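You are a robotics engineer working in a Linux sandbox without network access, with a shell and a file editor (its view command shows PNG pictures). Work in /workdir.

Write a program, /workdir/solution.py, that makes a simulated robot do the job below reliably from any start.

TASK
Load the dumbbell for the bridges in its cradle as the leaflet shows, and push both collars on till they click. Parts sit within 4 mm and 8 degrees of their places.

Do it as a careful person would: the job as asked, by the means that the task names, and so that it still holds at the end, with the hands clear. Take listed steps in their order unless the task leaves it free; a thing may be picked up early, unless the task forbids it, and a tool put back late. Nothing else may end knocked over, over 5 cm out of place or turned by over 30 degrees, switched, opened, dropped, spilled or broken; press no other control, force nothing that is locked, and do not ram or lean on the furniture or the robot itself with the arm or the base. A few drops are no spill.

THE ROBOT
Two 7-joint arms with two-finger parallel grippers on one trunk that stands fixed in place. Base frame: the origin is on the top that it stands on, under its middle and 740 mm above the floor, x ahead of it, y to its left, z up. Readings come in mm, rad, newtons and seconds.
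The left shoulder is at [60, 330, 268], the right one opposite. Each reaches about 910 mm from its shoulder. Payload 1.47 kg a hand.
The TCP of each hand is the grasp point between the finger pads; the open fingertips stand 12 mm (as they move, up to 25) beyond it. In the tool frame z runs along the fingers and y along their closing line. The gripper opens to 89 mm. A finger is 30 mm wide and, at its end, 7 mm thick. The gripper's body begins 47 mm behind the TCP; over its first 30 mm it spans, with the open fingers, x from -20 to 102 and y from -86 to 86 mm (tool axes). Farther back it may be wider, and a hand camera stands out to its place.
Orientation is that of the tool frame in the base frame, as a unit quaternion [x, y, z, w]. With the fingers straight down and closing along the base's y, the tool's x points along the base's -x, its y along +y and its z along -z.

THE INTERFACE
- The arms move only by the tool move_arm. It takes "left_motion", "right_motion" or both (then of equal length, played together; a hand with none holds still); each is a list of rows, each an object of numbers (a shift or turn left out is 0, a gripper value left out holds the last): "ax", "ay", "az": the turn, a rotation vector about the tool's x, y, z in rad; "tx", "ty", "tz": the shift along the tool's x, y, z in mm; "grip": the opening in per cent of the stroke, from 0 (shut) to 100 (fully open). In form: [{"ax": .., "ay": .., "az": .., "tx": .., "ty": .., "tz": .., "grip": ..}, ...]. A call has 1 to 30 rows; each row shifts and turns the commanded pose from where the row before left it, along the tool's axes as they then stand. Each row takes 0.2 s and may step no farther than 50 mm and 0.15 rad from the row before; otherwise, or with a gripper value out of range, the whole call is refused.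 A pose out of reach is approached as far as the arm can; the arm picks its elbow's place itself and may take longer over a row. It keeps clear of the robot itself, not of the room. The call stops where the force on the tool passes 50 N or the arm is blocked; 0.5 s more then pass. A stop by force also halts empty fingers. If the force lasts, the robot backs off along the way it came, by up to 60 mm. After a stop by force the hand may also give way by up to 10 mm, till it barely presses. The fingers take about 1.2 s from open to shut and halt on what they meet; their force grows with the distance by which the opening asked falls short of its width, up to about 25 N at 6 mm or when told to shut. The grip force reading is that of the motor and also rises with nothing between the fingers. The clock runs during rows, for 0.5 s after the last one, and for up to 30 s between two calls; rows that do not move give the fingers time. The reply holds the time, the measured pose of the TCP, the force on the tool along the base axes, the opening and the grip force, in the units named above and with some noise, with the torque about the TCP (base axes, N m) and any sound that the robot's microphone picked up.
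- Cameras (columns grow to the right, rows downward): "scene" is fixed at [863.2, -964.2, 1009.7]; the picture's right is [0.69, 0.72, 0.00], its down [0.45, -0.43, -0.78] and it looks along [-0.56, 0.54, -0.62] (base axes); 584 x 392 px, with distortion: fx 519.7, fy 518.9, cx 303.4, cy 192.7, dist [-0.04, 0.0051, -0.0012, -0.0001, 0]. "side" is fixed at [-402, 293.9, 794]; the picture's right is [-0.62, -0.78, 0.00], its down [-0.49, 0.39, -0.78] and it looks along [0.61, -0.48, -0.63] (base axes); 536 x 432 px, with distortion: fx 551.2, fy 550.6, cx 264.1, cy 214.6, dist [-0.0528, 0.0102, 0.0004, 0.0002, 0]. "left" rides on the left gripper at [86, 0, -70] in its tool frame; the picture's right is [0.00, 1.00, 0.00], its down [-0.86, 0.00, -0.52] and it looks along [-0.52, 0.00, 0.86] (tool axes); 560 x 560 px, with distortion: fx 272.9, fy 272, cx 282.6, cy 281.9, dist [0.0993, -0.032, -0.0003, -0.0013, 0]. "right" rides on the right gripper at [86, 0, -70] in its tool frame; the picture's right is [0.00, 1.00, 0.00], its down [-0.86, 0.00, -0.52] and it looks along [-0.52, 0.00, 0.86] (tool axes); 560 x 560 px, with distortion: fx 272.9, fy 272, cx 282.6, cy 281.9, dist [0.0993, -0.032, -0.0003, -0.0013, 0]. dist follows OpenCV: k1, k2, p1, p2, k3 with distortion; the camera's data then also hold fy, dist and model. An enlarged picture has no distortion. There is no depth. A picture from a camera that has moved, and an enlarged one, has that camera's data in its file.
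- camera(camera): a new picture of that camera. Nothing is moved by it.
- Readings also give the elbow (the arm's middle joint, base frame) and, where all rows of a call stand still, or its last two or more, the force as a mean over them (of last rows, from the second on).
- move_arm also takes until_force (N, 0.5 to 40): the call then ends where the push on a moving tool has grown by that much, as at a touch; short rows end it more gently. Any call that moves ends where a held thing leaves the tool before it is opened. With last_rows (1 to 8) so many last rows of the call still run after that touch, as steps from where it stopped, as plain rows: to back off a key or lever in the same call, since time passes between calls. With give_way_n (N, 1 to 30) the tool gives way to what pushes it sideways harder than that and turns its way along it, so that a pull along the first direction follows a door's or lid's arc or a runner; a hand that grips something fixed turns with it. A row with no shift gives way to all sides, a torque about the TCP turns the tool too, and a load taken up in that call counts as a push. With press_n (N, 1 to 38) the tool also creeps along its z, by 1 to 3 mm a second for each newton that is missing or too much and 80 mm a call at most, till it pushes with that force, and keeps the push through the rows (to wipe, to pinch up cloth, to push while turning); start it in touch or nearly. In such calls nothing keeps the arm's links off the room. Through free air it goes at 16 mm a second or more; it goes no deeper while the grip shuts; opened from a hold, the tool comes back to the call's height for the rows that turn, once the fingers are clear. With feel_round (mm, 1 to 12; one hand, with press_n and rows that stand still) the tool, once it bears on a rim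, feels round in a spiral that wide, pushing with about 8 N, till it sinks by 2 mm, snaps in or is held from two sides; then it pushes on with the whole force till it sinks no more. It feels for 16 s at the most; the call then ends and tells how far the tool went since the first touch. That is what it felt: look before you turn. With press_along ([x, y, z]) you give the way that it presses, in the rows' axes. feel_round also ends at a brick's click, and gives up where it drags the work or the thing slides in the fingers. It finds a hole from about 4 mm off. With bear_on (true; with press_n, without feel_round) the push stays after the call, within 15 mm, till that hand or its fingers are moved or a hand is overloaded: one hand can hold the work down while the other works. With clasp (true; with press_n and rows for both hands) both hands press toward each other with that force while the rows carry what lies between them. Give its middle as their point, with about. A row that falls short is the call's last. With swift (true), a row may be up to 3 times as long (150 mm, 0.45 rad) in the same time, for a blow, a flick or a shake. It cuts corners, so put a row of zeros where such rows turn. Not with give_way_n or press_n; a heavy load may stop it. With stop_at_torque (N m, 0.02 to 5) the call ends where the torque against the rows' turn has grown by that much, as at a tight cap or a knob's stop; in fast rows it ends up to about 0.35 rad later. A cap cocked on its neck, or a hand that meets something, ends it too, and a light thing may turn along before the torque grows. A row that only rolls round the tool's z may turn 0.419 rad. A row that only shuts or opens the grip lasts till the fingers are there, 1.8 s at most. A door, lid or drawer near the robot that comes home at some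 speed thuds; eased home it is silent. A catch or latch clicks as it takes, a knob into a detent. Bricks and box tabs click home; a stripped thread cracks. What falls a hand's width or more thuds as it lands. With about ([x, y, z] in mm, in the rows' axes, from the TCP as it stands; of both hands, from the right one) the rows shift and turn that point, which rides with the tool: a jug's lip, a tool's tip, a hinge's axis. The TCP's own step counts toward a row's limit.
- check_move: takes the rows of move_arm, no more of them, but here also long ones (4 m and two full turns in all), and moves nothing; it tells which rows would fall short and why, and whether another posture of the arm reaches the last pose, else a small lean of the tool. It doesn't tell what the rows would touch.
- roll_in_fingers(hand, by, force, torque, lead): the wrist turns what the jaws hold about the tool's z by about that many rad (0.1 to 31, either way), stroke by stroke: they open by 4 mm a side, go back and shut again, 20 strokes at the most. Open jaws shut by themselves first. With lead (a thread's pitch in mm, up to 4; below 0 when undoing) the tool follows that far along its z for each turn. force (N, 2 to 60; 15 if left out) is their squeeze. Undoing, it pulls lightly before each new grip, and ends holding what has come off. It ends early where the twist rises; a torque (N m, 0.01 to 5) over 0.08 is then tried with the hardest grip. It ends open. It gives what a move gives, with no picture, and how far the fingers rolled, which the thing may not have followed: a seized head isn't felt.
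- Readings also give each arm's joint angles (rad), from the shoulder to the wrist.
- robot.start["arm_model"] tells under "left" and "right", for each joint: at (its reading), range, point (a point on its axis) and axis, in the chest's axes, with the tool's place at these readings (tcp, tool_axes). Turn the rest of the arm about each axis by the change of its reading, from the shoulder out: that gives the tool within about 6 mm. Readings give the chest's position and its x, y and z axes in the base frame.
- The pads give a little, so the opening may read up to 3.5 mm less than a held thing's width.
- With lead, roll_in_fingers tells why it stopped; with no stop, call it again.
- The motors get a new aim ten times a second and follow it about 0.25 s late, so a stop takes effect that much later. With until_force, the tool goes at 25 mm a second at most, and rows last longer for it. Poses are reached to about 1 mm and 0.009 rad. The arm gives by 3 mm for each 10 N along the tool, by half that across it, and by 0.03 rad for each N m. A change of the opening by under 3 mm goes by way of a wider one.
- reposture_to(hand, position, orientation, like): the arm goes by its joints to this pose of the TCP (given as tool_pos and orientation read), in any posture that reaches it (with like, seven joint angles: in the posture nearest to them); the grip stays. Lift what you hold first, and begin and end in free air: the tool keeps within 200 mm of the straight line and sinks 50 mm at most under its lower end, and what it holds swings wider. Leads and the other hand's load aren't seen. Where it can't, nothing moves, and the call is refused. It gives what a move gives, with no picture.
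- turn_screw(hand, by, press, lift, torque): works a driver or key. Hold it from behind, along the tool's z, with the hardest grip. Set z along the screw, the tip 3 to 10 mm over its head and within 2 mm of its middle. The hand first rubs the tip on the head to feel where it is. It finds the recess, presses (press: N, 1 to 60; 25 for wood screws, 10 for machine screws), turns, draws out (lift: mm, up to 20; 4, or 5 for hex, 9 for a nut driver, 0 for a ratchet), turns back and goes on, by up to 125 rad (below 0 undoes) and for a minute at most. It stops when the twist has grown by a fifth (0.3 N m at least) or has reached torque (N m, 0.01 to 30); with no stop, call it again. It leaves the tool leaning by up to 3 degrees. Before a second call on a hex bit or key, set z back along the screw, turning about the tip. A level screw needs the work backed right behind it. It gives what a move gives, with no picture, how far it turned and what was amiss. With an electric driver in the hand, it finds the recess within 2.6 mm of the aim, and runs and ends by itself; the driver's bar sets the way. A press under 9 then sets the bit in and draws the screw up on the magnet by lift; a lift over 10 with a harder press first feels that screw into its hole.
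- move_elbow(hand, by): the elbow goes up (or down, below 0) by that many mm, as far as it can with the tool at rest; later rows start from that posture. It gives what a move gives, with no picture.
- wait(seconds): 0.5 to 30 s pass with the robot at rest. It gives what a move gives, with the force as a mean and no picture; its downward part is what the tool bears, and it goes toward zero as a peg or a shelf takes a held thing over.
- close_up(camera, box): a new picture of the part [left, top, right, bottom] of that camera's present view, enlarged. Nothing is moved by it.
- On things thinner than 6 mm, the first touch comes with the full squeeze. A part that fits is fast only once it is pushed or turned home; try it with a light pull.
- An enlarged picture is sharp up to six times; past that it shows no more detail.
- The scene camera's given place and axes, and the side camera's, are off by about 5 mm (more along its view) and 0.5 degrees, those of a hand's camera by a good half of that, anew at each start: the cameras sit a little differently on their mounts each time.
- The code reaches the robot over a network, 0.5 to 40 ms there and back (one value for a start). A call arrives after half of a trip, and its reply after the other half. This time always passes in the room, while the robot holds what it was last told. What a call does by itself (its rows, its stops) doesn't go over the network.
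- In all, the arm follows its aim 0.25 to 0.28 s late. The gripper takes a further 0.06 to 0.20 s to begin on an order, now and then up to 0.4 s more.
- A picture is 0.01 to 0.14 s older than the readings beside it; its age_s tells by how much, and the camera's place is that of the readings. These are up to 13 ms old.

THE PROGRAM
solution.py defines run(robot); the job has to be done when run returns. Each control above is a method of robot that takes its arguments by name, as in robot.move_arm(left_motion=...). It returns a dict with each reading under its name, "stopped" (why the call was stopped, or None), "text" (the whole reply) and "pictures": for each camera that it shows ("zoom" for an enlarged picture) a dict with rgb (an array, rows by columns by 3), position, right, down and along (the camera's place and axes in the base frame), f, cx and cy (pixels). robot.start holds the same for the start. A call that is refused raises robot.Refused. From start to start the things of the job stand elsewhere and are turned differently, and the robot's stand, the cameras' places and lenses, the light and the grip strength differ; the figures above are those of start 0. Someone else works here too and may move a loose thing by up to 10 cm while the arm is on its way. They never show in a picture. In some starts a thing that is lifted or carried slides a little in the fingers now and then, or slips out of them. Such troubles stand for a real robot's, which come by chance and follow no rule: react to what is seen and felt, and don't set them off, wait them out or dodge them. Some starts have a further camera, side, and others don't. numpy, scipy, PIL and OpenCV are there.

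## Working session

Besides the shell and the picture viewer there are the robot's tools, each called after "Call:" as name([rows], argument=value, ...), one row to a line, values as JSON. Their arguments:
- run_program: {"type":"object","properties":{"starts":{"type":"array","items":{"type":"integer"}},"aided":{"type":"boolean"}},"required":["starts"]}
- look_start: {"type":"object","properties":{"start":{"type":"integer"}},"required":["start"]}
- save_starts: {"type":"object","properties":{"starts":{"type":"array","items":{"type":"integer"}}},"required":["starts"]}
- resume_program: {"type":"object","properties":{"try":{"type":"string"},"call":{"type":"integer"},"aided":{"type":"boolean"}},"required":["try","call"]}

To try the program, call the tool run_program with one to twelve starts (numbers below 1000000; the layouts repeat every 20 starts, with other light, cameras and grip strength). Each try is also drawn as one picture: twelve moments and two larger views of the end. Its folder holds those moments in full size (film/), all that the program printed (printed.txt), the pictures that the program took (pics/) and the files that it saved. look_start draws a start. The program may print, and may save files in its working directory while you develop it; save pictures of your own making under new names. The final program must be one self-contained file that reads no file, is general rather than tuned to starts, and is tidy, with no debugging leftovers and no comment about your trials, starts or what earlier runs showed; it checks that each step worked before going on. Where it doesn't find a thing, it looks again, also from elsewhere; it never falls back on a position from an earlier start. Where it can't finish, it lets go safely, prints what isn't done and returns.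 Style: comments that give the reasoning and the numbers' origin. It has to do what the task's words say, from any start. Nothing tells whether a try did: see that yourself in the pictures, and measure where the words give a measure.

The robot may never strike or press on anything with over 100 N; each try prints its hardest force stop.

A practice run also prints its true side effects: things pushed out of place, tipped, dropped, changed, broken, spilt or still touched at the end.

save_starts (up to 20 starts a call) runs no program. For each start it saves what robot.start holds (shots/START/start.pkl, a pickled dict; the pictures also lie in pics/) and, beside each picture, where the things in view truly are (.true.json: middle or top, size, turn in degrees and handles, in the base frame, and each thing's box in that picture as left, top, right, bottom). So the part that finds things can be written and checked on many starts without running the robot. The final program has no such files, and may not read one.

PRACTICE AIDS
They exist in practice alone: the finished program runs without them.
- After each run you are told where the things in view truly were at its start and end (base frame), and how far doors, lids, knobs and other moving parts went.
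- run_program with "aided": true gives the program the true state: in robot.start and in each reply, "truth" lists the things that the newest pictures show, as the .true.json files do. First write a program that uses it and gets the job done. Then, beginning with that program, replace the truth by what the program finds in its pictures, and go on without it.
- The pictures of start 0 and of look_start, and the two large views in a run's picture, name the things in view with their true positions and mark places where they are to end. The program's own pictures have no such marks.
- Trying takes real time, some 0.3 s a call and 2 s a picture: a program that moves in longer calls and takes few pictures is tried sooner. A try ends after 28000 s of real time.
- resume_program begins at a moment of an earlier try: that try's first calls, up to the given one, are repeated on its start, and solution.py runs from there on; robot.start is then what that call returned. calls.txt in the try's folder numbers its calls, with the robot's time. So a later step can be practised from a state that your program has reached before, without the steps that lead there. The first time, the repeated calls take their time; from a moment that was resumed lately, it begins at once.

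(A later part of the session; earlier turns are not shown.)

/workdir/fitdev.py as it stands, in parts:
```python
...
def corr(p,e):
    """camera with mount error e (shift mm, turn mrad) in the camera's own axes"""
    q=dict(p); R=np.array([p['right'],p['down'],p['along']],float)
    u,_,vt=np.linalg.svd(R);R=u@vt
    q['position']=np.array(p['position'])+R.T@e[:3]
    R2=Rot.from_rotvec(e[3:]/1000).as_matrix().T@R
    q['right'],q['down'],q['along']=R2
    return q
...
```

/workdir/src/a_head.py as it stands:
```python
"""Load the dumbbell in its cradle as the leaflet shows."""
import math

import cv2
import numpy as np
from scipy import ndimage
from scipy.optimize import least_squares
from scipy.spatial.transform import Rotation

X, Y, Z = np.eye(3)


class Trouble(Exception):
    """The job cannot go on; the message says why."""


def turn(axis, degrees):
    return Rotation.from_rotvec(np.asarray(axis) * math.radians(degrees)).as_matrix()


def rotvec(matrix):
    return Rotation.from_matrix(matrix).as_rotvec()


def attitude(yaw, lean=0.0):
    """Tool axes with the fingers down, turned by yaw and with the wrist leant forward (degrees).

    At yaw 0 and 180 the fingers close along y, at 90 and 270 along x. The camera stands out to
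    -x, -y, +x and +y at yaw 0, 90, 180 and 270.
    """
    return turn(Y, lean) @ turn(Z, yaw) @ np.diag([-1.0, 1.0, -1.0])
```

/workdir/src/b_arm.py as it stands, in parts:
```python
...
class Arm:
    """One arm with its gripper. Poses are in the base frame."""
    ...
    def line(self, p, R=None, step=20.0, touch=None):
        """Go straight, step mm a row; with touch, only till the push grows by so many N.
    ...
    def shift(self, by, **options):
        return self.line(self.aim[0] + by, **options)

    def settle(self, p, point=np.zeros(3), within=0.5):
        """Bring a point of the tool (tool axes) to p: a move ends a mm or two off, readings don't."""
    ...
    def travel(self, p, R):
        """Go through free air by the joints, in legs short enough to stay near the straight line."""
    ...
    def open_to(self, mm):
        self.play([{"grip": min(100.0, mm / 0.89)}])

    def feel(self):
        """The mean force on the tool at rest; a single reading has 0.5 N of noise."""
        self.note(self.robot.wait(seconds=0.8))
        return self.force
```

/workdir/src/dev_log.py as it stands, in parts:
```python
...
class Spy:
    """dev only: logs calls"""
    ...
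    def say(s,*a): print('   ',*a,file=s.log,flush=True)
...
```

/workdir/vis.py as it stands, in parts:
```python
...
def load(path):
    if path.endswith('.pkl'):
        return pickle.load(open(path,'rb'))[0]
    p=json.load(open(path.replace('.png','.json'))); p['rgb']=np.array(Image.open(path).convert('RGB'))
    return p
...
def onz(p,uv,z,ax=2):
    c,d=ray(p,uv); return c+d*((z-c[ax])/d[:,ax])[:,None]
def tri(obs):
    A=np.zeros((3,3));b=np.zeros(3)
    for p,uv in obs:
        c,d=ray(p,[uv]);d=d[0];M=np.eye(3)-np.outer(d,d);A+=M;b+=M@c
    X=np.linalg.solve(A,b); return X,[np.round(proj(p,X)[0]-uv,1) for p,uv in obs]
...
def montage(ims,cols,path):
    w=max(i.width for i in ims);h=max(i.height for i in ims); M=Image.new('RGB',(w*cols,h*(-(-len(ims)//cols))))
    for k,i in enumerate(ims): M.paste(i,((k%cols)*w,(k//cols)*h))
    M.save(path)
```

```bash
cd /workdir; cat src/dev_log.py; head -c 1500 src/dev_model.py; echo; cat vis.py fitdev.py; cat tmp/truth.txt | head -80
```

```text
np.set_printoptions(precision=2, suppress=True, linewidth=200)
import pickle
class Spy:
    """dev only: logs calls"""
    def __init__(s,robot,verbose=True):
        s.r=robot; s.start=robot.start; s.Refused=robot.Refused; s.n=0; s.verbose=verbose; s.truth=robot.start.get('truth')
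        s.link=Linkage(ARM_MODEL['left'],[0,0,268]) if 'arm_model' not in robot.start else Linkage(robot.start['arm_model']['left'],robot.start['chest position'])
        s.maxW=0; s.log=open('log.txt','w')
    def __getattr__(s,name):
        f=getattr(s.r,name)
        def g(**kw):
            s.n+=1
            try: r=f(**kw)
            except s.Refused as e:
                print(s.n,name,'REFUSED',e,file=s.log,flush=True); raise
            if 'truth' in r: s.truth=r['truth']
            if name in('camera','close_up'):
                pickle.dump({k:v for k,v in r.items() if k not in('pictures',)},open('r%03d.pkl'%s.n,'wb'))
                print(s.n,name,kw,file=s.log,flush=True)
            elif 'left_tool_pos' in r:
                W=s.link.forward(np.array(r['left_joint angles']))[2]; s.maxW=max(s.maxW,W)
                h=kw.get('hand') or ('left' if 'left_motion' in kw else 'right' if 'right_motion' in kw else getattr(s,'h','left')); s.h=h
                extra=[l for l in r['text'].split('\n') if not l.startswith(('left_','right_','time','chest','left joints','right joints','stopped'))]
                print(s.n,'%.0fs'%r['time'],name[:4],h[0],r[h+'_tool_pos'],'F',r[h+'_ft_force'],'M',r[h+'_moment'],'w',r[h+'_width'],'q',np.array(r[h+'_joint angles']),'W%d'%W,(r['stopped'] or '').replace('the force on the tool changed by as much as was asked','UNTIL')[:110],extra or '',file=s.log,flush=True)
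            else: print(s.n,name,r['text'][:300],file=s.log,flush=True)
            return r
        return g
    def say(s,*a): print('   ',*a,file=s.log,flush=True)
    def T(s,only=None):
        s.camera(camera='scene')
        s.say('T',[(t['name'].split()[0],*map(int,t['centre']),int(t['yaw']),t['tilt']) for t in s.truth or [] if t['name']!='leaflet' and t['centre'][0]<200 or (only and only in t['name'])])
ARM_MODEL={'left': {'at': [0.61104, 0.04049, 0.21869, 1.58842, -0.00873, 1.51372, -2.31204], 'range': [[-3.05433, 3.05433], [-2.02458, 2.05949], [-3.05433, 3.05433], [-0.05236, 3.15905], [-3.05433, 3.05433], [-1.65806, 3.10669], [-3.05433, 3.05433]], 'point': [[60.0, 330.0, 0.0], [60.0, 330.0, 0.0], [69.7, 323.2, 292.8], [105.1, 284.5, 290.7], [339.4, 29.4, 348.6], [339.4, 29.4, 348.6], [390.7, -26.7, 251.6]], 'axis': [[0.0, 0.0, -1.0], [0.5737, 0.8191, 0.0], [-0.0331, 0.0232, -0.9992], [0.7375, 0.6753, -0.0088], [-0.6738, 0.7367, 0.057], [0.7379, 0.6749, 0.0], [0.0, 0.0, 1.0]], 'slides': [False, False, False, False, False, False, False], 'tcp': [390.7, -26.7, 101.8], 'tool_axes': [[-1.0, 0.0004, 0.0], [0.0004, 1.0, 0.0], [0.0, 0.0, -1.0]]}, 'right': {'at': [-1.28404, -0.25953, 0.03072, 2.1663, 0.00838, 1.23465, 1.88443], 'range': [[-3.05433, 3.05433], [-2.02458, 2.05949], [-3.05433, 3.05433], [-0.05236, 3.15905], [-3.05433, 3.05433], [-1.65806, 3.10669], [-3.05433, 3.05433]], 'point': [[60.0, -330.0, 0.0], [60.0, -330.0, 0.0], [38.7, -257.9, 283.2], [54.6, -306.1, 296.7], [162.9, -637.8, 256.8], [162.9, -637.8, 256.8], [186.3, -710.1, 159.8]], 'axis': [[0.0, 0.0, 1.0], [0.9592, 0.2828, 0.0], [-0.0725, 0.2461, 0.9665], [0.9504, 0.3111, -0.0079], [0.2912, -0.898, -0.3299], [0.9512, 0.3085, 0.0], [0.0, 0.0, -1.0]], 'slides': [False, False, False, False, False, False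, False], 'tcp': [186.3, -710.1, 10.0], 'tool_axes': [[-1.0, 0.0, 0.0], [0.0, 1.0, 0.0], [0.0, 0.0, -1.0]]}}

import numpy as np, cv2, pickle, json
from PIL import Image, ImageDraw
np.set_printoptions(precision=2, suppress=True, linewidth=160)
def load(path):
    if path.endswith('.pkl'):
        return pickle.load(open(path,'rb'))[0]
    p=json.load(open(path.replace('.png','.json'))); p['rgb']=np.array(Image.open(path).convert('RGB'))
    return p
def KD(p):
    K=np.array([[p['f'],0,p['cx']],[0,p.get('fy',p['f']),p['cy']],[0,0,1.]]); D=np.array(p.get('dist',np.zeros(5)),float)
    R=np.array([p['right'],p['down'],p['along']],float)
    return K,D,R,np.array(p['position'],float)
def proj(p,X):
    K,D,R,c=KD(p); X=np.asarray(X,float).reshape(-1,3); Y=(X-c)@R.T
    return cv2.projectPoints(Y,np.zeros(3),np.zeros(3),K,D)[0].reshape(-1,2)
def ray(p,uv):
    K,D,R,c=KD(p); n=cv2.undistortPoints(np.asarray(uv,float).reshape(-1,1,2),K,D).reshape(-1,2)
    d=np.c_[n,np.ones(len(n))]@R
    return c,d/np.linalg.norm(d,axis=1)[:,None]
def onz(p,uv,z,ax=2):
    c,d=ray(p,uv); return c+d*((z-c[ax])/d[:,ax])[:,None]
def tri(obs):
    A=np.zeros((3,3));b=np.zeros(3)
    for p,uv in obs:
        c,d=ray(p,[uv]);d=d[0];M=np.eye(3)-np.outer(d,d);A+=M;b+=M@c
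    X=np.linalg.solve(A,b); return X,[np.round(proj(p,X)[0]-uv,1) for p,uv in obs]
def crop(p,box,scale,grid=10,pts=None):
    im=Image.fromarray(p['rgb']).crop(box); im=im.resize((im.width*scale,im.height*scale),Image.BICUBIC); d=ImageDraw.Draw(im)
    if grid:
      for x in range(-(-box[0]//grid)*grid,box[2],grid):
        X=(x-box[0]+.5)*scale; d.line([X,0,X,6],fill=(0,255,255)); 
        if x%(2*grid)==0: d.text((X-8,7),str(x),fill=(0,255,255))
        for y in range(-(-box[1]//grid)*grid,box[3],grid): d.point((X,(y-box[1]+.5)*scale),fill=(0,255,255))
      for y in range(-(-box[1]//grid)*grid,box[3],grid):
        Y=(y-box[1]+.5)*scale; d.line([0,Y,6,Y],fill=(0,255,255))
        if y%(2*grid)==0: d.text((8,Y-5),str(y),fill=(0,255,255))
    if pts is not None:
        for u,v in pts:
            X=(u-box[0]+.5)*scale;Y=(v-box[1]+.5)*scale; d.ellipse([X-1,Y-1,X+1,Y+1],fill=(0,255,0))
    return im
def montage(ims,cols,path):
    w=max(i.width for i in ims);h=max(i.height for i in ims); M=Image.new('RGB',(w*cols,h*(-(-len(ims)//cols))))
    for k,i in enumerate(ims): M.paste(i,((k%cols)*w,(k//cols)*h))
    M.save(path)
from vis import *
from scipy.spatial.transform import Rotation as Rot
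from scipy.optimize import least_squares
from scipy import ndimage as ndi
def corr(p,e):
    """camera with mount error e (shift mm, turn mrad) in the camera's own axes"""
    q=dict(p); R=np.array([p['right'],p['down'],p['along']],float)
    u,_,vt=np.linalg.svd(R);R=u@vt
    q['position']=np.array(p['position'])+R.T@e[:3]
    R2=Rot.from_rotvec(e[3:]/1000).as_matrix().T@R
    q['right'],q['down'],q['along']=R2
    return q
def box(x0,x1,y0,y1,z0,z1): return np.array([[x,y,z] for x in(x0,x1) for y in(y0,y1) for z in(z0,z1)],float)
def prism(xz,y0,y1): return np.array([[x,y,z] for x,z in xz for y in(y0,y1)],float)
def samples(p,parts,step=6,use=None,margin=3):
    P=[proj(p,v) for v in parts]; H=[cv2.convexHull(q.astype(np.float32),returnPoints=False)[:,0] for q in P]
    out=[]
    h,w=p['rgb'].shape[:2]
    for k,(q,hi) in enumerate(zip(P,H)):
        if use is not None and k not in use: continue
        c=q[hi].mean(0); acc=0
        for i,j in zip(hi,np.roll(hi,-1)):
            L=np.linalg.norm(q[j]-q[i])
            if L<1e-3: continue
            n=np.array([q[j][1]-q[i][1],q[i][0]-q[j][0]])/L
            if n@(q[i]-c)<0:n=-n
            s=step/2-acc
            while s<L:
                if s>=0:
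                    t=s/L; x=q[i]+(q[j]-q[i])*t
                    if 8<x[0]<w-8 and 8<x[1]<h-8 and all(cv2.pointPolygonTest(P[m][H[m]].astype(np.float32),tuple(map(float,x+n*margin)),False)<0 for m in range(len(P)) if m!=k):
                        out.append((k,i,j,t,*x,*n))
                s+=step
            acc=(acc+L)%step
    return np.array(out)
def edges(img,S,r,pol=None):
    s=np.arange(-r,r+.01,.5); xy=S[:,None,4:6]+S[:,None,6:8]*s[None,:,None]
    pr=np.stack([ndi.map_coordinates(img[...,c],[xy[...,1],xy[...,0]],order=1,mode='nearest') for c in range(img.shape[2])],-1)
    g=ndi.gaussian_filter1d(pr,1.5,axis=1,order=1,mode='nearest')*2
    g=np.linalg.norm(g,axis=2) if pol is None else pol*g[...,0]
    i=np.clip(g.argmax(1),1,len(s)-2);a=np.arange(len(S));y0,y1,y2=g[a,i-1],g[a,i],g[a,i+1]
    d=s[i]+.5*np.clip(.5*(y0-y2)/(y0-2*y1+y2-1e-9),-1,1)
    return S[:,4:6]+S[:,6:8]*d[:,None],y1
def resid(p,parts,S,E):
    off=np.cumsum([0]+[len(v) for v in parts]);V=np.vstack(parts);k=S[:,0].astype(int)
    A=V[off[k]+S[:,1].astype(int)];B=V[off[k]+S[:,2].astype(int)]
    q=proj(p,A+(B-A)*S[:,3:4]); return ((q-E)*S[:,6:8]).sum(1)
def cradle(t):
    cx,cy,yaw,bx,by,bz,yi,yo,ux,fz,nx,cz,tx,tz=t
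    parts=[box(-bx,bx,-by,by,0,bz)]
    for s in(-1,1):
        parts.append(box(-ux,ux,s*yi,s*yo,bz,fz))
        for a in(-1,1): parts.append(prism([(a*nx,fz),(a*ux,fz),(a*ux,tz),(a*tx,tz),(a*nx,cz)],s*yi,s*yo))
    R=Rot.from_euler('z',yaw,degrees=True).as_matrix()
    return [v@R.T+[cx,cy,0] for v in parts]
if __name__=='__main__':
    D='runs/004_start1/'
    pics=[(load(D+n+'z.pkl'),h) for n,h in [('a0',0),('a1',0),('a2',0),('a3',0),('a4',0),('a5',0),('b2',1),('b3',1),('b4',1)]]
    x=np.r_[130,-50,0,50,56,6,41,53,28,44,15.5,66,22,76,np.zeros(12)]
    x0=x.copy(); sig=np.r_[50,50,5,np.full(11,5.),[3,3,3,5,5,5]*2]
    for r in [25,18,12,8,5,3,3]:
        obs=[]
        for p,h in pics:
            q=corr(p,x[14+6*h:20+6*h]);S=samples(q,cradle(x[:14]));g=p['rgb'].astype(float).mean(2,keepdims=True)
            E,w=edges(g,S,r,1);ok=w>6;obs.append((p,h,S[ok],E[ok]))
        f=lambda x:np.r_[np.concatenate([resid(corr(p,x[14+6*h:20+6*h]),cradle(x[:14]),S,E) for p,h,S,E in obs]),(x-x0)/sig*.5]
        s=least_squares(f,x,loss='soft_l1' if r>6 else 'cauchy',f_scale=max(.5,r/10));x=s.x
        print(r,x,np.median(abs(s.fun)))
    ims=[]
    for p,h,S,E in obs:
        q=corr(p,x[14+6*h:20+6*h]);ims.append(crop(p,(0,0,560,560),1,0,samples(q,cradle(x[:14]))[:,4:6])); print(np.median(abs(resid(q,cradle(x[:14]),S,E))),len(S))
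    montage([ims[i] for i in(0,2,3,4,5,8)],3,'tmp/a.png'); np.save('tmp/x4.npy',x)
0 ['scene', 'right', 'left', 'side'] [390.7, -26.9, 369.8] [186.1, -710.1, 278.0] [0.0, 0.1, 268.1] [1.0, -0.0004, 0.0]
     dumbbell bar [228.0, -86.0, 20.0] [41.0, 41.0, 260.0] 168.0 90
     large weight plate [247.0, -332.0, 53.0] [96.0, 96.0, 11.0] 180.0 90
     large weight plate [247.0, -286.0, 53.0] [96.0, 96.0, 11.0] 180.0 90
     large weight plate [248.0, 86.0, 53.0] [96.0, 96.0, 11.0] 180.0 90
     large weight plate [248.0, 132.0, 53.0] [96.0, 96.0, 11.0] 180.0 90
     leaflet [419.0, -132.0, 133.0] [420.0, 193.0, 265.0] -89.0 0
     leaflet [671.0, -100.0, 133.0] [420.0, 193.0, 265.0] 90.0 0
     lock collar [243.0, -424.0, 37.0] [44.0, 44.0, 20.0] 0.0 90
     lock collar [243.0, 224.0, 37.0] [44.0, 44.0, 20.0] 180.0 90
     small weight plate [243.0, -378.0, 43.0] [76.0, 76.0, 9.0] 0.0 90
     small weight plate [247.0, 178.0, 43.0] [76.0, 76.0, 9.0] 180.0 90
1 ['scene', 'right', 'left', 'side'] [319.3, -25.1, 377.4] [389.9, -508.7, 284.5] [0.0, 0.0, 268.2] [1.0, -0.0004, 0.0]
     dumbbell bar [240.0, -74.0, 20.0] [41.0, 41.0, 260.0] 178.0 90
     large weight plate [247.0, -282.0, 53.0] [96.0, 96.0, 11.0] 180.0 90
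     large weight plate [247.0, -236.0, 53.0] [96.0, 96.0, 11.0] 180.0 90
     large weight plate [248.0, 136.0, 53.0] [96.0, 96.0, 11.0] 180.0 90
     large weight plate [248.0, 182.0, 53.0] [96.0, 96.0, 11.0] 180.0 90
     leaflet [415.0, -61.0, 133.0] [420.0, 193.0, 265.0] -91.0 0
     lock collar [243.0, -374.0, 37.0] [44.0, 44.0, 20.0] 0.0 90
     lock collar [243.0, 274.0, 37.0] [44.0, 44.0, 20.0] 180.0 90
     small weight plate [243.0, -328.0, 43.0] [76.0, 76.0, 9.0] 0.0 90
     small weight plate [247.0, 228.0, 43.0] [76.0, 76.0, 9.0] 180.0 90
2 ['scene', 'right', 'left', 'side'] [388.5, -49.8, 314.3] [308.3, -439.4, 300.5] [-0.1, 0.0, 268.0] [1.0, 0.0, 0.0]
     dumbbell bar [241.0, -37.0, 20.0] [41.0, 41.0, 260.0] -168.0 90
     large weight plate [248.0, -282.0, 53.0] [96.0, 96.0, 11.0] 180.0 90
     large weight plate [248.0, -236.0, 53.0] [96.0, 96.0, 11.0] 180.0 90
     large weight plate [248.0, 136.0, 53.0] [96.0, 96.0, 11.0] 180.0 90
     large weight plate [248.0, 182.0, 53.0] [96.0, 96.0, 11.0] -180.0 90
     leaflet [416.0, -50.0, 133.0] [420.0, 193.0, 265.0] -90.0 0
     leaflet [671.0, -50.0, 133.0] [420.0, 193.0, 265.0] 90.0 0
     lock collar [243.0, -374.0, 37.0] [44.0, 44.0, 20.0] 0.0 90
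     lock collar [243.0, 274.0, 37.0] [44.0, 44.0, 20.0] 180.0 90
     small weight plate [243.0, -328.0, 43.0] [76.0, 76.0, 9.0] 0.0 90
     small weight plate [247.0, 228.0, 43.0] [76.0, 76.0, 9.0] 180.0 90
3 ['scene', 'right', 'left', 'side'] [385.4, -68.6, 338.8] [67.9, -730.3, 364.1] [0.0, -0.1, 268.2] [1.0, -0.0004, 0.0]
     dumbbell bar [248.0, -156.0, 20.0] [41.0, 41.0, 260.0] -164.0 90
     large weight plate [247.0, -382.0, 53.0] [96.0, 96.0, 11.0] 180.0 90
     large weight plate [247.0, -336.0, 53.0] [96.0, 96.0, 11.0] 180.0 90
     large weight plate [248.0, 36.0, 53.0] [96.0, 96.0, 11.0] 180.0 90
     large weight plate [248.0, 82.0, 53.0] [96.0, 96.0, 11.0] 180.0 90
     leaflet [416.0, -150.0, 133.0] [420.0, 193.0, 265.0] -90.0 0
     leaflet [671.0, -150.0, 133.0] [420.0, 193.0, 265.0] 90.0 0
     lock collar [243.0, -474.0, 37.0] [44.0, 44.0, 20.0] 0.0 90
     lock collar [243.0, 174.0, 37.0] [44.0, 44.0, 20.0] 180.0 90
     small weight plate [243.0, -428.0, 43.0] [76.0, 76.0, 9.0] 0.0 90
     small weight plate [247.0, 128.0, 43.0] [76.0, 76.0, 9.0] 180.0 90
4 ['scene', 'right', 'left', 'side'] [503.9, -23.4, 296.0] [414.4, -411.6, 337.1] [-0.1, -0.0, 268.2] [1.0, 0.0, 0.0]
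     dumbbell bar [272.0, 7.0, 20.0] [41.0, 41.0, 260.0] -175.0 90
     large weight plate [248.0, -232.0, 53.0] [96.0, 96.0, 11.0] 180.0 90
     large weight plate [248.0, -186.0, 53.0] [96.0, 96.0, 11.0] 180.0 90
     large weight plate [248.0, 186.0, 53.0] [96.0, 96.0, 11.0] 180.0 90
     large weight plate [248.0, 232.0, 53.0] [96.0, 96.0, 11.0] -180.0 90
     leaflet [416.0, 0.0, 133.0] [420.0, 193.0, 265.0] -90.0 0
     leaflet [671.0, 0.0, 133.0] [420.0, 193.0, 265.0] 90.0 0
     lock collar [243.0, -324.0, 37.0] [44.0, 44.0, 20.0] 0.0 90
     lock collar [243.0, 324.0, 37.0] [44.0, 44.0, 20.0] 180.0 90
     small weight plate [243.0, -278.0, 43.0] [76.0, 76.0, 9.0] 0.0 90
     small weight plate [247.0, 278.0, 43.0] [76.0, 76.0, 9.0] 180.0 90
5 ['scene', 'right', 'left', 'side'] [389.9, -35.3, 301.1] [432.9, -482.6, 274.0] [0.0, -0.0, 268.0] [1.0, -0.0004, 0.0]
     dumbbell bar [221.0, -78.0, 20.0] [41.0, 41.0, 260.0] -173.0 90
     large weight plate [247.0, -282.0, 53.0] [96.0, 96.0, 11.0] 180.0 90
     large weight plate [247.0, -236.0, 53.0] [96.0, 96.0, 11.0] 180.0 90
     large weight plate [248.0, 136.0, 53.0] [96.0, 96.0, 11.0] 180.0 90
     large weight plate [248.0, 182.0, 53.0] [96.0, 96.0, 11.0] 180.0 90
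     leaflet [416.0, -50.0, 133.0] [420.0, 193.0, 265.0] -90.0 0
     leaflet [671.0, -50.0, 133.0] [420.0, 193.0, 265.0] 90.0 0
     lock collar [243.0, -374.0, 37.0] [44.0, 44.0, 20.0] 0.0 90
     lock collar [243.0, 274.0, 37.0] [44.0, 44.0, 20.0] 180.0 90
     small weight plate [243.0, -328.0, 43.0] [76.0, 76.0, 9.0] 0.0 90
     small weight plate [247.0, 228.0, 43.0] [76.0, 76.0, 9.0] 180.0 90
6 ['scene', 'right', 'left', 'side'] [387.0, -59.2, 303.8] [406.3, -428.7, 361.4] [0.0, 0.0, 267.9] [1.0, 0.0, 0.0]
     dumbbell bar [252.0, -77.0, 20.0] [41.0, 41.0, 260.0] -180.0 90
     large weight plate [248.0, -282.0, 53.0] [96.0, 96.0, 11.0] 180.0 90
     large weight plate [248.0, -236.0, 53.0] [96.0, 96.0, 11.0] 180.0 90
     large weight plate [248.0, 136.0, 53.0] [96.0, 96.0, 11.0] 180.0 90
     large weight plate [248.0, 182.0, 53.0] [96.0, 96.0, 11.0] -180.0 90
     leaflet [416.0, -50.0, 133.0] [420.0, 193.0, 265.0] -90.0 0
     leaflet [671.0, -50.0, 133.0] [420.0, 193.0, 265.0] 90.0 0
     lock collar [243.0, -374.0, 37.0] [44.0, 44.0, 20.0] 0.0 90
```

View /workdir/start0/pics/000_scene.png

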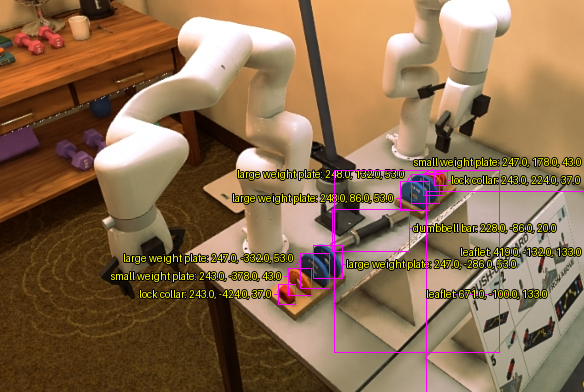

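View /workdir/start0/pics/000_side.png

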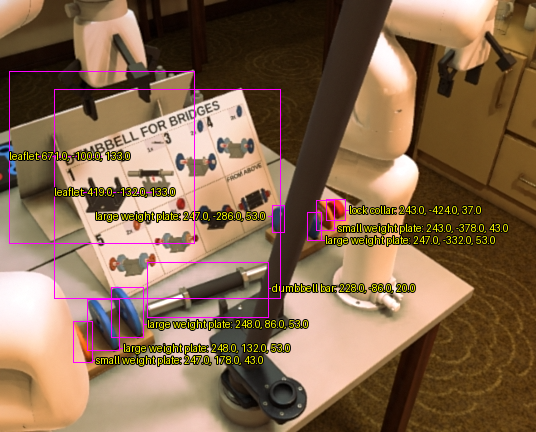

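```bash
cd /workdir; cat devlib.py; echo ------; tail -n +$(( $(wc -l < devlib.py) + 1 )) solution.py; ls runs/004_start1 runs/007_start1; cat t3.py
```

```text
import numpy as np, math, pickle, os
from scipy.spatial.transform import Rotation as Rot
from PIL import Image
np.set_printoptions(precision=2, suppress=True, linewidth=160)

def down(yaw_deg=0.0, pitch_deg=0.0, roll_deg=0.0):
    """fingers down; yaw about base z; pitch about tool y; roll about tool x"""
    R0=np.array([[-1,0,0],[0,1,0],[0,0,-1.0]])
    return Rot.from_euler('z',yaw_deg,degrees=True).as_matrix()@R0@Rot.from_euler('y',pitch_deg,degrees=True).as_matrix()@Rot.from_euler('x',roll_deg,degrees=True).as_matrix()

class Bot:
    def __init__(s,robot):
        s.r=robot; s.last=robot.start; s.n=0
    def pose(s,h):
        return np.array(s.last[h+'_tool_pos'],float), Rot.from_quat(s.last[h+'_orientation']).as_matrix()
    def rows(s,h,p,R=None,step=40,astep=0.13,grip=None,n=None):
        p0,R0=s.pose(h)
        if R is None: R=R0
        p=np.array(p,float)
        rv=Rot.from_matrix(R0.T@R).as_rotvec()
        if n is None: n=max(1,math.ceil(np.linalg.norm(p-p0)/step),math.ceil(np.linalg.norm(rv)/astep))
        out=[];Rc=R0
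        for i in range(n):
            t=Rc.T@((p-p0)/n); a=rv/n
            row=dict(tx=t[0],ty=t[1],tz=t[2],ax=a[0],ay=a[1],az=a[2])
            if grip is not None: row['grip']=grip
            out.append({k:float(v) for k,v in row.items()}); Rc=Rc@Rot.from_rotvec(a).as_matrix()
        return out
    def call(s,name,**kw):
        r=getattr(s.r,name)(**kw)
        if 'left_tool_pos' in r: s.last=r
        return r
    def go(s,h,p,R=None,step=40,grip=None,n=None,**kw):
        rows=s.rows(h,p,R,step=step,grip=grip,n=n)
        for i in range(0,len(rows),30):
            r=s.call('move_arm',**{h+'_motion':rows[i:i+30]},**kw)
            if r['stopped']: break
        pp,RR=s.pose(h)
        print('go',h,np.array(p,float),'->',pp,'aerr %.3f'%(np.linalg.norm(Rot.from_matrix(RR.T@(R if R is not None else RR)).as_rotvec())),'F',r[h+'_ft_force'],'M',r[h+'_moment'],'w',r[h+'_width'],'q',np.array(r[h+'_joint angles']),(r['stopped'] or '')[:90],[l for l in r['text'].split('\n') if 'ound' in l or 'click' in l or 'heard' in l])
        return r
    def grip(s,h,g):
        r=s.call('move_arm',**{h+'_motion':[{'grip':g}]})
        print('grip',h,g,r[h+'_width'],r[h+'_gripper_force'],r[h+'_ft_force'],r['stopped'])
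        return r
    def pic(s,cam,name=None,box=None):
        r=s.call('camera',camera=cam) if box is None else s.call('close_up',camera=cam,box=box)
        p=r['pictures'][cam if box is None else 'zoom']
        if name:
            pickle.dump((p,{k:v for k,v in s.last.items() if k!='pictures'}),open(name+'.pkl','wb')); Image.fromarray(p['rgb']).save(name+'.png')
        return p
    def yawto(s,h,p,y0,y1,pitch=0):
        n=max(1,math.ceil(abs(y1-y0)/90)); p0=s.pose(h)[0]
        for i in range(1,n+1): r=s.go(h,p0+(np.array(p)-p0)*i/n,down(y0+(y1-y0)*i/n,pitch if i==n else 0))
        return r
    def still(s,t=0.6): return s.call('wait',seconds=t)
    def zoomat(s,cam,p,X,half,name):
        R=np.array([p['right'],p['down'],p['along']]);Y=R@(np.array(X)-p['position']);u=p['cx']+p['f']*Y[0]/Y[2];v=p['cy']+p['f']*Y[1]/Y[2]
        u=int(np.clip(u,half,560-half));v=int(np.clip(v,half,560-half))
        return s.pic(cam,name,[u-half,v-half,u+half,v+half])
    def check(s,h,p,R=None):
        r=s.r.check_move(**{h+'_motion':s.rows(h,p,R,n=4)}); print('  check',p,r['text'][:300].replace('\n',' | '))
    def fine(s,h,p,R,tol=0.6,tries=5):
        for i in range(tries):
            pp,RR=s.pose(h)
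            if np.linalg.norm(pp-p)<tol: break
            s.call('move_arm',**{h+'_motion':s.rows(h,p,R)+[{}]})
        print('  fine',i,s.pose(h)[0]-p)
    def truth(s,cam='scene',only=None):
        r=s.call('camera',camera=cam)
        for t in r.get('truth',[]):
            if t['name']!='leaflet' and t['centre'][0]<200 or (only and only in t['name']): print('   T',t['name'],t['centre'],t['yaw'],t['tilt'])
    def force(s,h):
        r=s.still(.6); print('  force',r[h+'_ft_force'],r[h+'_moment'],r[h+'_tool_pos'],r[h+'_width'],[l for l in r['text'].split('\n') if 'ound' in l or 'click' in l]); return np.array(r[h+'_ft_force'])
------

def run(robot):
    b=Bot(robot); h='left'; y0=-50; A=np.array([125.5,y0,62])
    b.last=robot.wait(seconds=.5)
    def straddle(n):
        R=down(270)
        b.go(h,A+[0,125,110],R,grip=38); b.go(h,A+[0,125,14],R,step=10,until_force=6); b.pic(h,'s%d'%n)
        b.go(h,A+[0,70,14],R,step=3,until_force=10); b.force(h); b.truth()
        b.go(h,A+[0,125,14],R,step=10); b.go(h,A+[0,125,110],R,step=20); b.truth()
    def plate(P,up,ystop,off):
        R=down(180)
        b.go(h,P+[0,0,110],R,grip=30); b.fine(h,P+[0,0,100],R)
        b.go(h,P+[0,0,up],R,step=8,until_force=8); b.grip(h,0); b.force(h); g=b.pose(h)[0]-P; print('g',g)
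        b.go(h,P+[0,0,up+45],R,step=10); b.force(h)
        b.go(h,[165,y0+150,P[2]+up+45],R,step=15)
        b.go(h,A+[0,145,0]+g+off,R,step=10); b.fine(h,A+[0,142,0]+g+off,R); b.force(h);b.truth()
        for y in(134,130,120,ystop):
            r=b.go(h,A+[0,y,0]+g+off,R,step=3,until_force=10); b.force(h)
            if r['stopped']: break
        b.truth()
        b.grip(h,20); b.force(h); p=b.pose(h)[0]; b.go(h,p+[0,0,70],R,step=10); b.truth()
    straddle(0)
    plate(np.array([248,182,53]),44,95,np.array([2.0,0,0]))
    straddle(1)
    plate(np.array([247,228,43]),42,105,np.array([0,0,2.0]))
    straddle(2)
    R=down(270); P=np.array([243,274,37.])
    b.go(h,P+[0,7,140],R,grip=70); b.fine(h,P+[0,7,90],R); b.pic(h,'c0')
    b.go(h,P+[0,7,14],R,step=6,until_force=6); b.grip(h,0); b.force(h); g=b.pose(h)[0]-P; print('g',g); b.pic(h,'c1')
    b.go(h,P+[0,7,70],R,step=10); b.force(h); b.truth(only='collar')
    b.go(h,[165,y0+170,110],R,step=15)
    b.go(h,A+[0,150,0]+g,R,step=10); b.fine(h,A+[0,146,0]+g,R); b.force(h);b.truth(); b.pic(h,'c2')
    for y,f in((138,8),(130,8),(120,8),(112,8),(108,15),(104,20),(100,25),(98,30)):
        r=b.go(h,A+[0,y,0]+g,R,step=2,until_force=f); b.force(h); 
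        if y<115: print(r['text'].split('chest axes')[0][-300:]); b.truth()
    b.pic(h,'c3')
    b.grip(h,65); p=b.pose(h)[0]; b.go(h,p+[0,0,90],R,step=10); b.truth(); b.pic(h,'c4')
runs/004_start1:
a0.pkl
a0.png
a0z.pkl
a0z.png
a1.pkl
a1.png
a1z.pkl
a1z.png
a2.pkl
a2.png
a2z.pkl
a2z.png
a3.pkl
a3.png
a3z.pkl
a3z.png
a4.pkl
a4.png
a4z.pkl
a4z.png
a5.pkl
a5.png
a5z.pkl
a5z.png
a6.pkl
a6.png
a6z.pkl
a6z.png
a7.pkl
a7.png
a7z.pkl
a7z.png
a8.pkl
a8.png
a8z.pkl
a8z.png
a9.pkl
a9.png
a9z.pkl
a9z.png
b0.pkl
b0.png
b0z.pkl
b0z.png
b1.pkl
b1.png
b1z.pkl
b1z.png
b2.pkl
b2.png
b2z.pkl
b2z.png
b3.pkl
b3.png
b3z.pkl
b3z.png
b4.pkl
b4.png
b4z.pkl
b4z.png
b5.pkl
b5.png
b5z.pkl
b5z.png
calls.txt
film
film.png
pics
printed.txt
s1.pkl
s1.png
solution.py

runs/007_start1:
c0.pkl
c0.png
c1.pkl
c1.png
c2.pkl
c2.png
c3.pkl
c3.png
c4.pkl
c4.png
calls.txt
film
film.png
pics
printed.txt
s0.pkl
s0.png
s1.pkl
s1.png
s2.pkl
s2.png
solution.py
exec(open('src/a_head.py').read()+open('src/b_arm.py').read()+open('src/dev_model.py').read())
import time
np.set_printoptions(precision=2, suppress=True, linewidth=200)
L={h:Linkage(ARM_MODEL[h],[0,0,268]) for h in('left','right')}
for y0 in(0,-50,-150):
  for h,s in(('left',1),('right',-1)):
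    print('=====',y0,h)
    yw=270 if s>0 else 90
    P=[('plate1 up',[248,y0+s*186,160],attitude(180,20)),('small',[247,y0+s*278,85],attitude(180,20)),('collar0',[243,y0+s*331,53],attitude(yw,0)),('collar6',[243,y0+s*331,53],attitude(yw,6)),('collar up',[243,y0+s*331,130],attitude(yw,6)),('tip',[128,y0+s*145,105],attitude(180,20)),('push',[130,y0+s*150,76],attitude(yw,25))]
    if y0==-150 and s>0: P+=[('far tip',[135,y0-145,100],attitude(180,30)),('far push',[135,y0-150,76],attitude(90,30))]
    for n,p,R in P:
        t=time.time();q,e=L[h].posture(np.array(p),R,L[h].at); print(n.ljust(10),q,'miss %.1f'%e,'W-y0 %d'%(L[h].forward(q)[2]-y0),'%.2fs'%(time.time()-t))
```

```bash
cd /workdir; cat runs/007_start1/printed.txt | cut -c1-260 | tail -70; python -c "
from vis import *
ims=[Image.open('runs/007_start1/%s.png'%n) for n in ['s0','s2','c0','c1']]
montage(ims,2,'tmp/a.png')"
```

```text
   T dumbbell bar [126.0, -52.0, 62.0] -180.0 90
   T large weight plate [126.0, 18.0, 61.0] -180.0 90
   T large weight plate [126.0, 29.0, 61.0] -180.0 90
   T small weight plate [126.0, 39.0, 61.0] -180.0 90
go left [126.5  65.5  91.2] -> [237.8 280.3  74.2] aerr 0.078 F [-0.6, 0.5, -1.1] M [0.0, -0.01, -0.02] w 38.6 q [ 0.67 -0.94 -0.56  3.16 -0.61  0.96  2.33] stopped in row 4 (left hand): the arm was blocked (forearm on something outside); the comm []
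  force [0.4, 0.4, -0.2] [-0.01, -0.02, -0.03] [237.8, 280.3, 74.2] 38.6 []
02]
right_width: 88.9
right_gripper_force: 0.0
right_joint angles: [-1.124, -0.412, 0.532, 2.217, 0.213, 1.29, 2.454]
right_elbow: [49.8, -248.0, 554.6]
left joints allow a turn about the tool's z of: [5.934, -0.698]
the left forearm leant on something, up to 48 N
chest position: [0.0, -0.1, 268.2]

   T dumbbell bar [126.0, -52.0, 62.0] -180.0 90
   T large weight plate [126.0, 18.0, 61.0] -180.0 90
   T large weight plate [126.0, 29.0, 61.0] -180.0 90
   T small weight plate [126.0, 39.0, 61.0] -180.0 90
go left [126.5  61.5  91.2] -> [237.7 279.8  74.4] aerr 0.087 F [-0.3, 0.9, -1.1] M [0.0, 0.0, 0.0] w 38.6 q [ 0.67 -0.94 -0.56  3.16 -0.6   0.96  2.34] stopped in row 3 (left hand): the arm was blocked (forearm on something outside); the comm []
  force [-0.1, 0.4, -0.6] [0.02, -0.01, 0.02] [237.7, 279.8, 74.5] 38.6 []
.02]
right_width: 88.9
right_gripper_force: 0.1
right_joint angles: [-1.124, -0.412, 0.532, 2.217, 0.213, 1.29, 2.454]
right_elbow: [49.8, -248.0, 554.6]
left joints allow a turn about the tool's z of: [5.934, -0.698]
the left forearm leant on something, up to 54 N
chest position: [0.0, 0.0, 268.2]

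   T dumbbell bar [126.0, -52.0, 62.0] -180.0 90
   T large weight plate [126.0, 18.0, 61.0] -180.0 90
   T large weight plate [126.0, 29.0, 61.0] -180.0 90
   T small weight plate [126.0, 39.0, 61.0] -180.0 90
go left [126.5  57.5  91.2] -> [237.  279.8  74.7] aerr 0.103 F [0.6, 0.5, -0.1] M [0.02, -0.04, -0.01] w 38.6 q [ 0.67 -0.95 -0.55  3.16 -0.6   0.97  2.37] stopped in row 4 (left hand): the arm was blocked (forearm on something outside); the comm []
  force [0.3, -0.3, -0.2] [0.02, -0.01, -0.01] [237.0, 279.7, 74.7] 38.6 []
0.0]
right_width: 88.9
right_gripper_force: 0.1
right_joint angles: [-1.124, -0.412, 0.532, 2.217, 0.213, 1.29, 2.454]
right_elbow: [49.8, -248.0, 554.6]
left joints allow a turn about the tool's z of: [5.934, -0.698]
the left forearm leant on something, up to 51 N
chest position: [0.0, 0.0, 268.2]

   T dumbbell bar [126.0, -52.0, 62.0] -180.0 90
   T large weight plate [126.0, 18.0, 61.0] -180.0 90
   T large weight plate [126.0, 29.0, 61.0] -180.0 90
   T small weight plate [126.0, 39.0, 61.0] -180.0 90
go left [126.5  55.5  91.2] -> [237.1 280.   74.8] aerr 0.107 F [1.0, -5.3, 2.1] M [-0.26, 0.03, -0.03] w 38.6 q [ 0.67 -0.95 -0.55  3.16 -0.6   0.97  2.37] stopped in row 3 (left hand): the arm was blocked (forearm on something outside); the comm []
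  force [0.9, -4.0, 0.3] [-0.18, -0.02, -0.02] [237.2, 280.2, 74.7] 38.6 []
01]
right_width: 88.9
right_gripper_force: 0.0
right_joint angles: [-1.124, -0.412, 0.532, 2.217, 0.213, 1.29, 2.454]
right_elbow: [49.8, -248.0, 554.6]
left joints allow a turn about the tool's z of: [5.934, -0.698]
the left forearm leant on something, up to 46 N
chest position: [0.0, -0.2, 268.2]

   T dumbbell bar [126.0, -52.0, 62.0] -180.0 90
   T large weight plate [126.0, 18.0, 61.0] -180.0 90
   T large weight plate [126.0, 29.0, 61.0] -180.0 90
   T small weight plate [126.0, 39.0, 61.0] -180.0 90
grip left 65 57.8 0.0 [-1.1, 0.0, 0.4] None
go left [237.3 280.6 164.6] -> [236.8 281.   74.2] aerr 0.108 F [-1.2, 0.7, -0.1] M [0.03, -0.01, -0.01] w 57.8 q [ 0.67 -0.95 -0.55  3.16 -0.6   0.97  2.37] stopped in row 1 (left hand): the arm was blocked (forearm on something outside); the comm []
   T dumbbell bar [126.0, -52.0, 62.0] -180.0 90
   T large weight plate [126.0, 18.0, 61.0] -180.0 90
   T large weight plate [126.0, 29.0, 61.0] -180.0 90
   T small weight plate [126.0, 39.0, 61.0] -180.0 90
```

View /workdir/tmp/a.png

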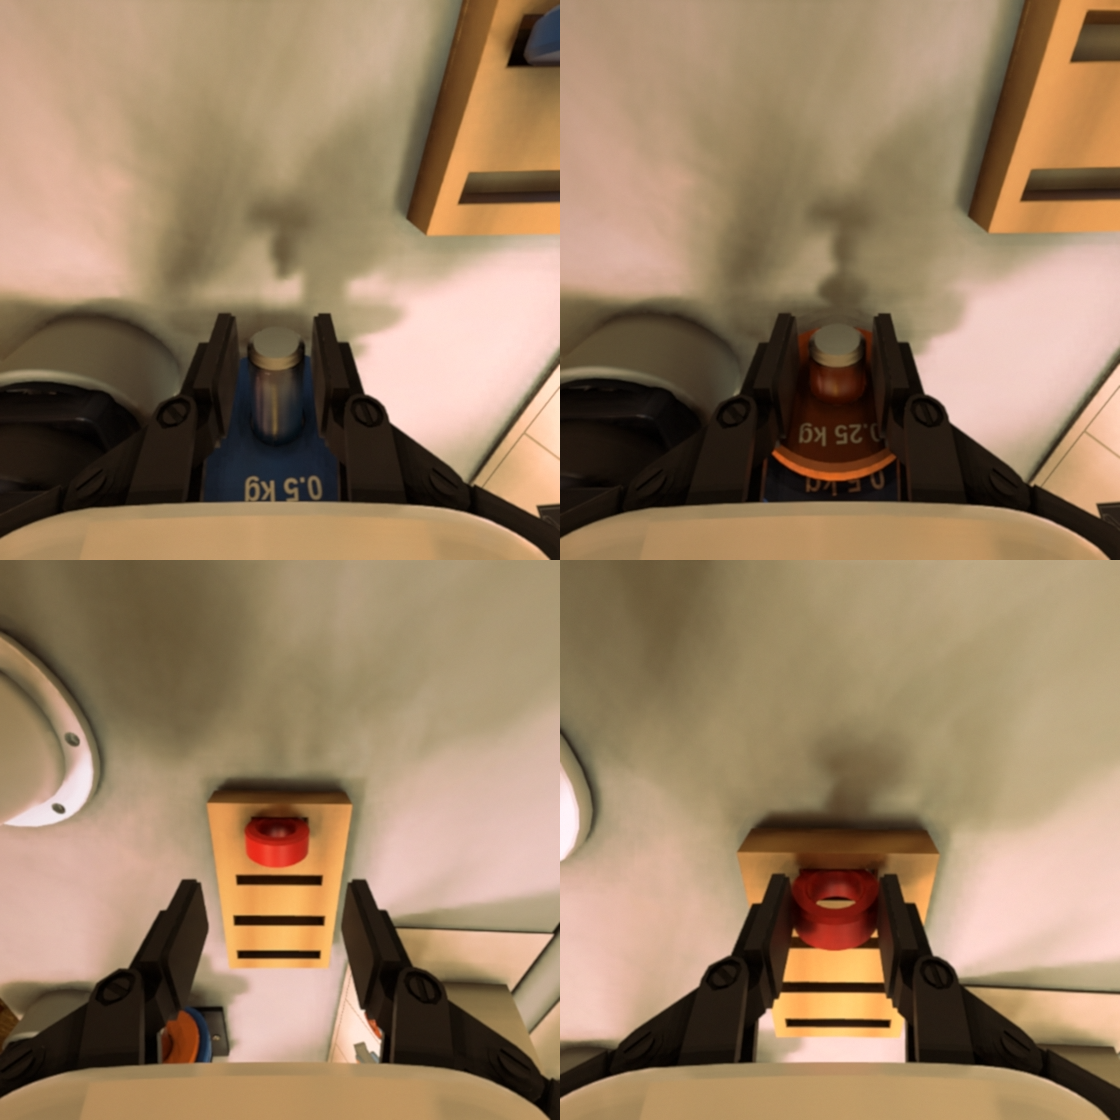

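```bash
cd /workdir; cat > t4.py <<'E'
from fitdev import *
x=np.load('tmp/x4.npy'); print(x)
c0=corr(load('runs/007_start1/c0.pkl'),x[14:20]); c1=corr(load('runs/007_start1/c1.pkl'),x[14:20]); s0=corr(load('runs/007_start1/s0.pkl'),x[14:20])
a6=corr(load('runs/004_start1/a6.pkl'),x[14:20]); a7=corr(load('runs/004_start1/a7.pkl'),x[14:20])
print(tri([(a6,(218,218)),(a7,(103,290))]), tri([(a6,(346,219)),(a7,(54,174))]))
print(tri([(c0,(207,244)),(c1,(178,293))]), tri([(c0,(353,245)),(c1,(379,293))]))
print(tri([(c0,(207,244)),(a7,(103,290))]), tri([(c0,(353,245)),(a7,(54,174))]))
for z in (20,25,30): print(z,onz(c0,[(207,244),(353,245),(229,407),(330,408),(237,315),(322,316),(237,325),(234,356),(325,357),(237,391),(321,392)],z))
print(onz(c0,[(215,231),(345,231)],0), onz(s0,[(407,219)],0), onz(s0,[(428,234)],25))
E
python t4.py; cat runs/007_start1/calls.txt | tail -5
```

```text
[124.92 -49.66  -0.15  49.68  55.21   7.55  41.54  52.69  27.76  46.43  15.86  64.61  22.28  74.57   2.71  -1.77  -1.81  -4.44   3.23   1.33   1.61   0.36
   0.98   3.24  -3.16   2.69]
(array([195.51, 295.79,  23.97]), [array([ 0.5, -0.2]), array([0.2, 0.4])]) (array([294.91, 294.81,  23.51]), [array([ 0.2, -0.1]), array([0.2, 0.2])])
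(array([195.21, 293.8 ,  23.11]), [array([-0.1, -0. ]), array([0.1, 0. ])]) (array([296.94, 291.53,  18.44]), [array([-0.2,  0.1]), array([ 0.3, -0.1])])
(array([196.3 , 294.89,  25.23]), [array([ 0.6, -0.3]), array([0.2, 0.5])]) (array([295.31, 294.19,  24.46]), [array([-0.1,  0. ]), array([-0.1, -0.1])])
20 [[194.35 292.43  20.  ]
 [296.63 292.28  20.  ]
 [193.46 110.77  20.  ]
 [297.54 108.93  20.  ]
 [210.14 229.61  20.  ]
 [280.11 228.78  20.  ]
 [209.34 219.01  20.  ]
 [204.01 182.92  20.  ]
 [286.5  181.74  20.  ]
 [203.32 135.25  20.  ]
 [286.44 133.65  20.  ]]
25 [[195.79 294.6   25.  ]
 [295.21 294.45  25.  ]
 [194.93 118.01  25.  ]
 [296.09 116.23  25.  ]
 [211.14 233.53  25.  ]
 [279.15 232.73  25.  ]
 [210.36 223.23  25.  ]
 [205.17 188.14  25.  ]
 [285.36 187.    25.  ]
 [204.51 141.81  25.  ]
 [285.3  140.25  25.  ]]
30 [[197.23 296.76  30.  ]
 [293.79 296.61  30.  ]
 [196.39 125.26  30.  ]
 [294.65 123.53  30.  ]
 [212.13 237.45  30.  ]
 [278.19 236.67  30.  ]
 [211.38 227.45  30.  ]
 [206.34 193.37  30.  ]
 [284.22 192.26  30.  ]
 [205.7  148.37  30.  ]
 [284.16 146.86  30.  ]]
[[196.06 294.47   0.  ]
 [294.61 295.1    0.  ]] [[196.05 115.06   0.  ]] [[195.73 116.19  25.  ]]
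198 243.8 s camera
199 245.1 s move_arm
200 245.8 s move_arm
201 245.9 s camera
202 245.9 s camera
```

```bash
cd /workdir; cat > src/t_mech.py <<'E'

def run(robot):
    robot=Spy(robot); L,Rr=Arm(robot,'left'),Arm(robot,'right')
    T=robot.start['truth']
    parts=[t for t in T if 'plate' in t['name'] or 'collar' in t['name']]
    y0=round(np.mean([t['centre'][1] for t in parts])/50)*50; robot.say('y0',y0)
    A=np.array([125.,y0,61.5])
    bar=[t for t in T if 'bar' in t['name']][0]; B=np.array(bar['centre']); by=(bar['yaw']+90)%180-90
    def find(kind,s,k=0):
        c=sorted([np.array(t['centre']) for t in parts if kind in t['name'] and (t['centre'][1]-y0)*s>0],key=lambda c:abs(c[1]-y0)); return c[k]
    # bar
    R=turn(Z,by)@attitude(90,0)
    L.open_to(52); L.travel(B+[0,0,130],R); L.line(B+[0,0,50]); L.settle(B+[0,0,50]); L.line(B+[0,0,9],step=6,touch=8); L.open_to(0); L.feel()
    g=L.R.T@(B-L.p); robot.say('g',g)
    L.shift([0,0,85],step=10); L.feel()
    R=attitude(90,10); L.line(A+[0,0,44]-R@g,R,step=12); L.settle(A+[0,0,36],g)
    L.shift([0,0,-42],step=4,touch=6); L.feel(); robot.say('bar',L.p+L.R@g); L.open_to(42); L.feel(); L.shift(-110*R[:,2],step=15); robot.T()
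    def plate(arm,s,P,stop,home):
        R=attitude(180,20); off=np.array([4,0,44.])
        arm.travel(P+off+[0,0,80],R); arm.open_to(30); arm.line(P+off+[0,0,40]); arm.settle(P+off+[0,0,40])
        arm.line(P+off,step=6,touch=8); arm.open_to(0); arm.feel(); g=arm.R.T@(P-arm.p); g[1]=0; robot.say('g',g)
        robot.close_up(camera=arm.name,box=[150,150,410,410])
        arm.shift([0,0,30],step=8); arm.feel()
        arm.line([P[0]+4,y0+s*148,arm.aim[0][2]],step=12)
        arm.line(A+[0,s*146,0]-R@g,step=10); arm.settle(A+[0,s*143,0],g)
        robot.close_up(camera=arm.name,box=[150,150,410,410]); robot.T()
        arm.shift([0,-s*(143-stop),0],step=4,touch=10); arm.feel(); robot.T()
        arm.open_to(19); arm.shift(-75*R[:,2],step=12)
        R=attitude(180+90*s,25); up=-R[:,2]
        arm.travel(A+[0,s*128,0]+120*up,R); arm.open_to(34)
        arm.line(A+[0,s*128,0]+60*up); arm.settle(A+[0,s*128,0]+60*up); arm.line(A+[0,s*128,0]+14*up,step=6,touch=6)
        arm.shift([0,-s*(128-home),0],step=4,touch=10); arm.feel(); robot.T()
        arm.shift([0,s*15,0]); arm.shift(110*up)
    def collar(arm,s,P):
        R=attitude(180+90*s,6); up=-R[:,2]; t=P+[0,s*6,0]+16*up
        arm.travel(t+110*up,R); arm.open_to(56); arm.line(t+40*up); arm.settle(t+40*up); arm.line(t,step=5,touch=6); arm.open_to(0); arm.feel()
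        g=arm.R.T@(P-arm.p); g[1]=0; robot.say('g',g); robot.close_up(camera=arm.name,box=[150,200,410,460])
        arm.shift([0,0,26],step=8); arm.feel()
        R=attitude(180+90*s,25)
        arm.travel(np.array([P[0],y0+s*230,90]),attitude(180+90*s,15))
        arm.travel(np.array([P[0]-30,y0+s*152,62])-R@g,R)
        arm.line(A+[0,s*150,0]-R@g,step=10); arm.settle(A+[0,s*148,0],g); robot.close_up(camera=arm.name,box=[150,200,410,460]); robot.T()
        for y,f in((130,8),(115,8),(108,10),(104,20),(100,30),(96,38)):
            arm.line(arm.aim[0]+[0,(y0+s*y)-(arm.aim[0]+R@g)[1],0],step=2,touch=f); robot.say(arm.text[-400:]); arm.feel(); robot.T()
            if 'click' in arm.text: break
    for kind,k,stop,home in(('large',0,78,80),('large',1,96,91),('small',0,106,100)):
        for arm,s in((L,1),(Rr,-1)):
            if s<0 and k==0 and kind=='large': pass
            plate(arm,s,find(kind,s,k),stop,home)
            arm.travel([300,y0+s*260,260],attitude(180,10))
    collar(L,1,find('collar',1))
E
cat src/a_head.py src/b_arm.py src/dev_model.py src/dev_log.py src/t_mech.py > solution.py; python -c "import solution"
```

```text
(no output)
```

Call:
run_program(starts=[1], aided=true)

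```text
start 1: the program ran to its end; ended at 385 s after 313 calls; force stops 0; side effects: bell collar left is still touched; picture: runs/008_start1/film.png
truly, at the start (base frame, mm): dumbbell bar middle [240.0, -74.0, 20.0], turned 178.0 degrees; large weight plate middle [248.0, 136.0, 53.0], turned 180.0 degrees; large weight plate middle [248.0, 182.0, 53.0], turned 180.0 degrees; small weight plate middle [247.0, 228.0, 43.0], turned 180.0 degrees; large weight plate middle [247.0, -236.0, 53.0], turned 180.0 degrees; large weight plate middle [247.0, -282.0, 53.0], turned 180.0 degrees; small weight plate middle [243.0, -328.0, 43.0], turned 0.0 degrees; lock collar middle [243.0, 274.0, 37.0], turned 180.0 degrees; lock collar middle [243.0, -374.0, 37.0], turned 0.0 degrees; leaflet middle [415.0, -61.0, 133.0], turned -91.0 degrees
truly, at the end (base frame, mm): dumbbell bar middle [124.0, -52.0, 62.0], turned 180.0 degrees; large weight plate middle [124.0, 18.0, 61.0], turned -180.0 degrees; large weight plate middle [124.0, 29.0, 61.0], turned -180.0 degrees; small weight plate middle [124.0, 39.0, 61.0], turned -180.0 degrees; large weight plate middle [124.0, -123.0, 61.0], turned 180.0 degrees; large weight plate middle [124.0, -134.0, 61.0], turned 180.0 degrees; small weight plate middle [125.0, -144.0, 61.0], turned 0.0 degrees; lock collar middle [125.0, 56.0, 62.0], turned 0.0 degrees; lock collar middle [243.0, -374.0, 37.0], turned 0.0 degrees; leaflet middle [415.0, -61.0, 133.0], turned -91.0 degrees
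```

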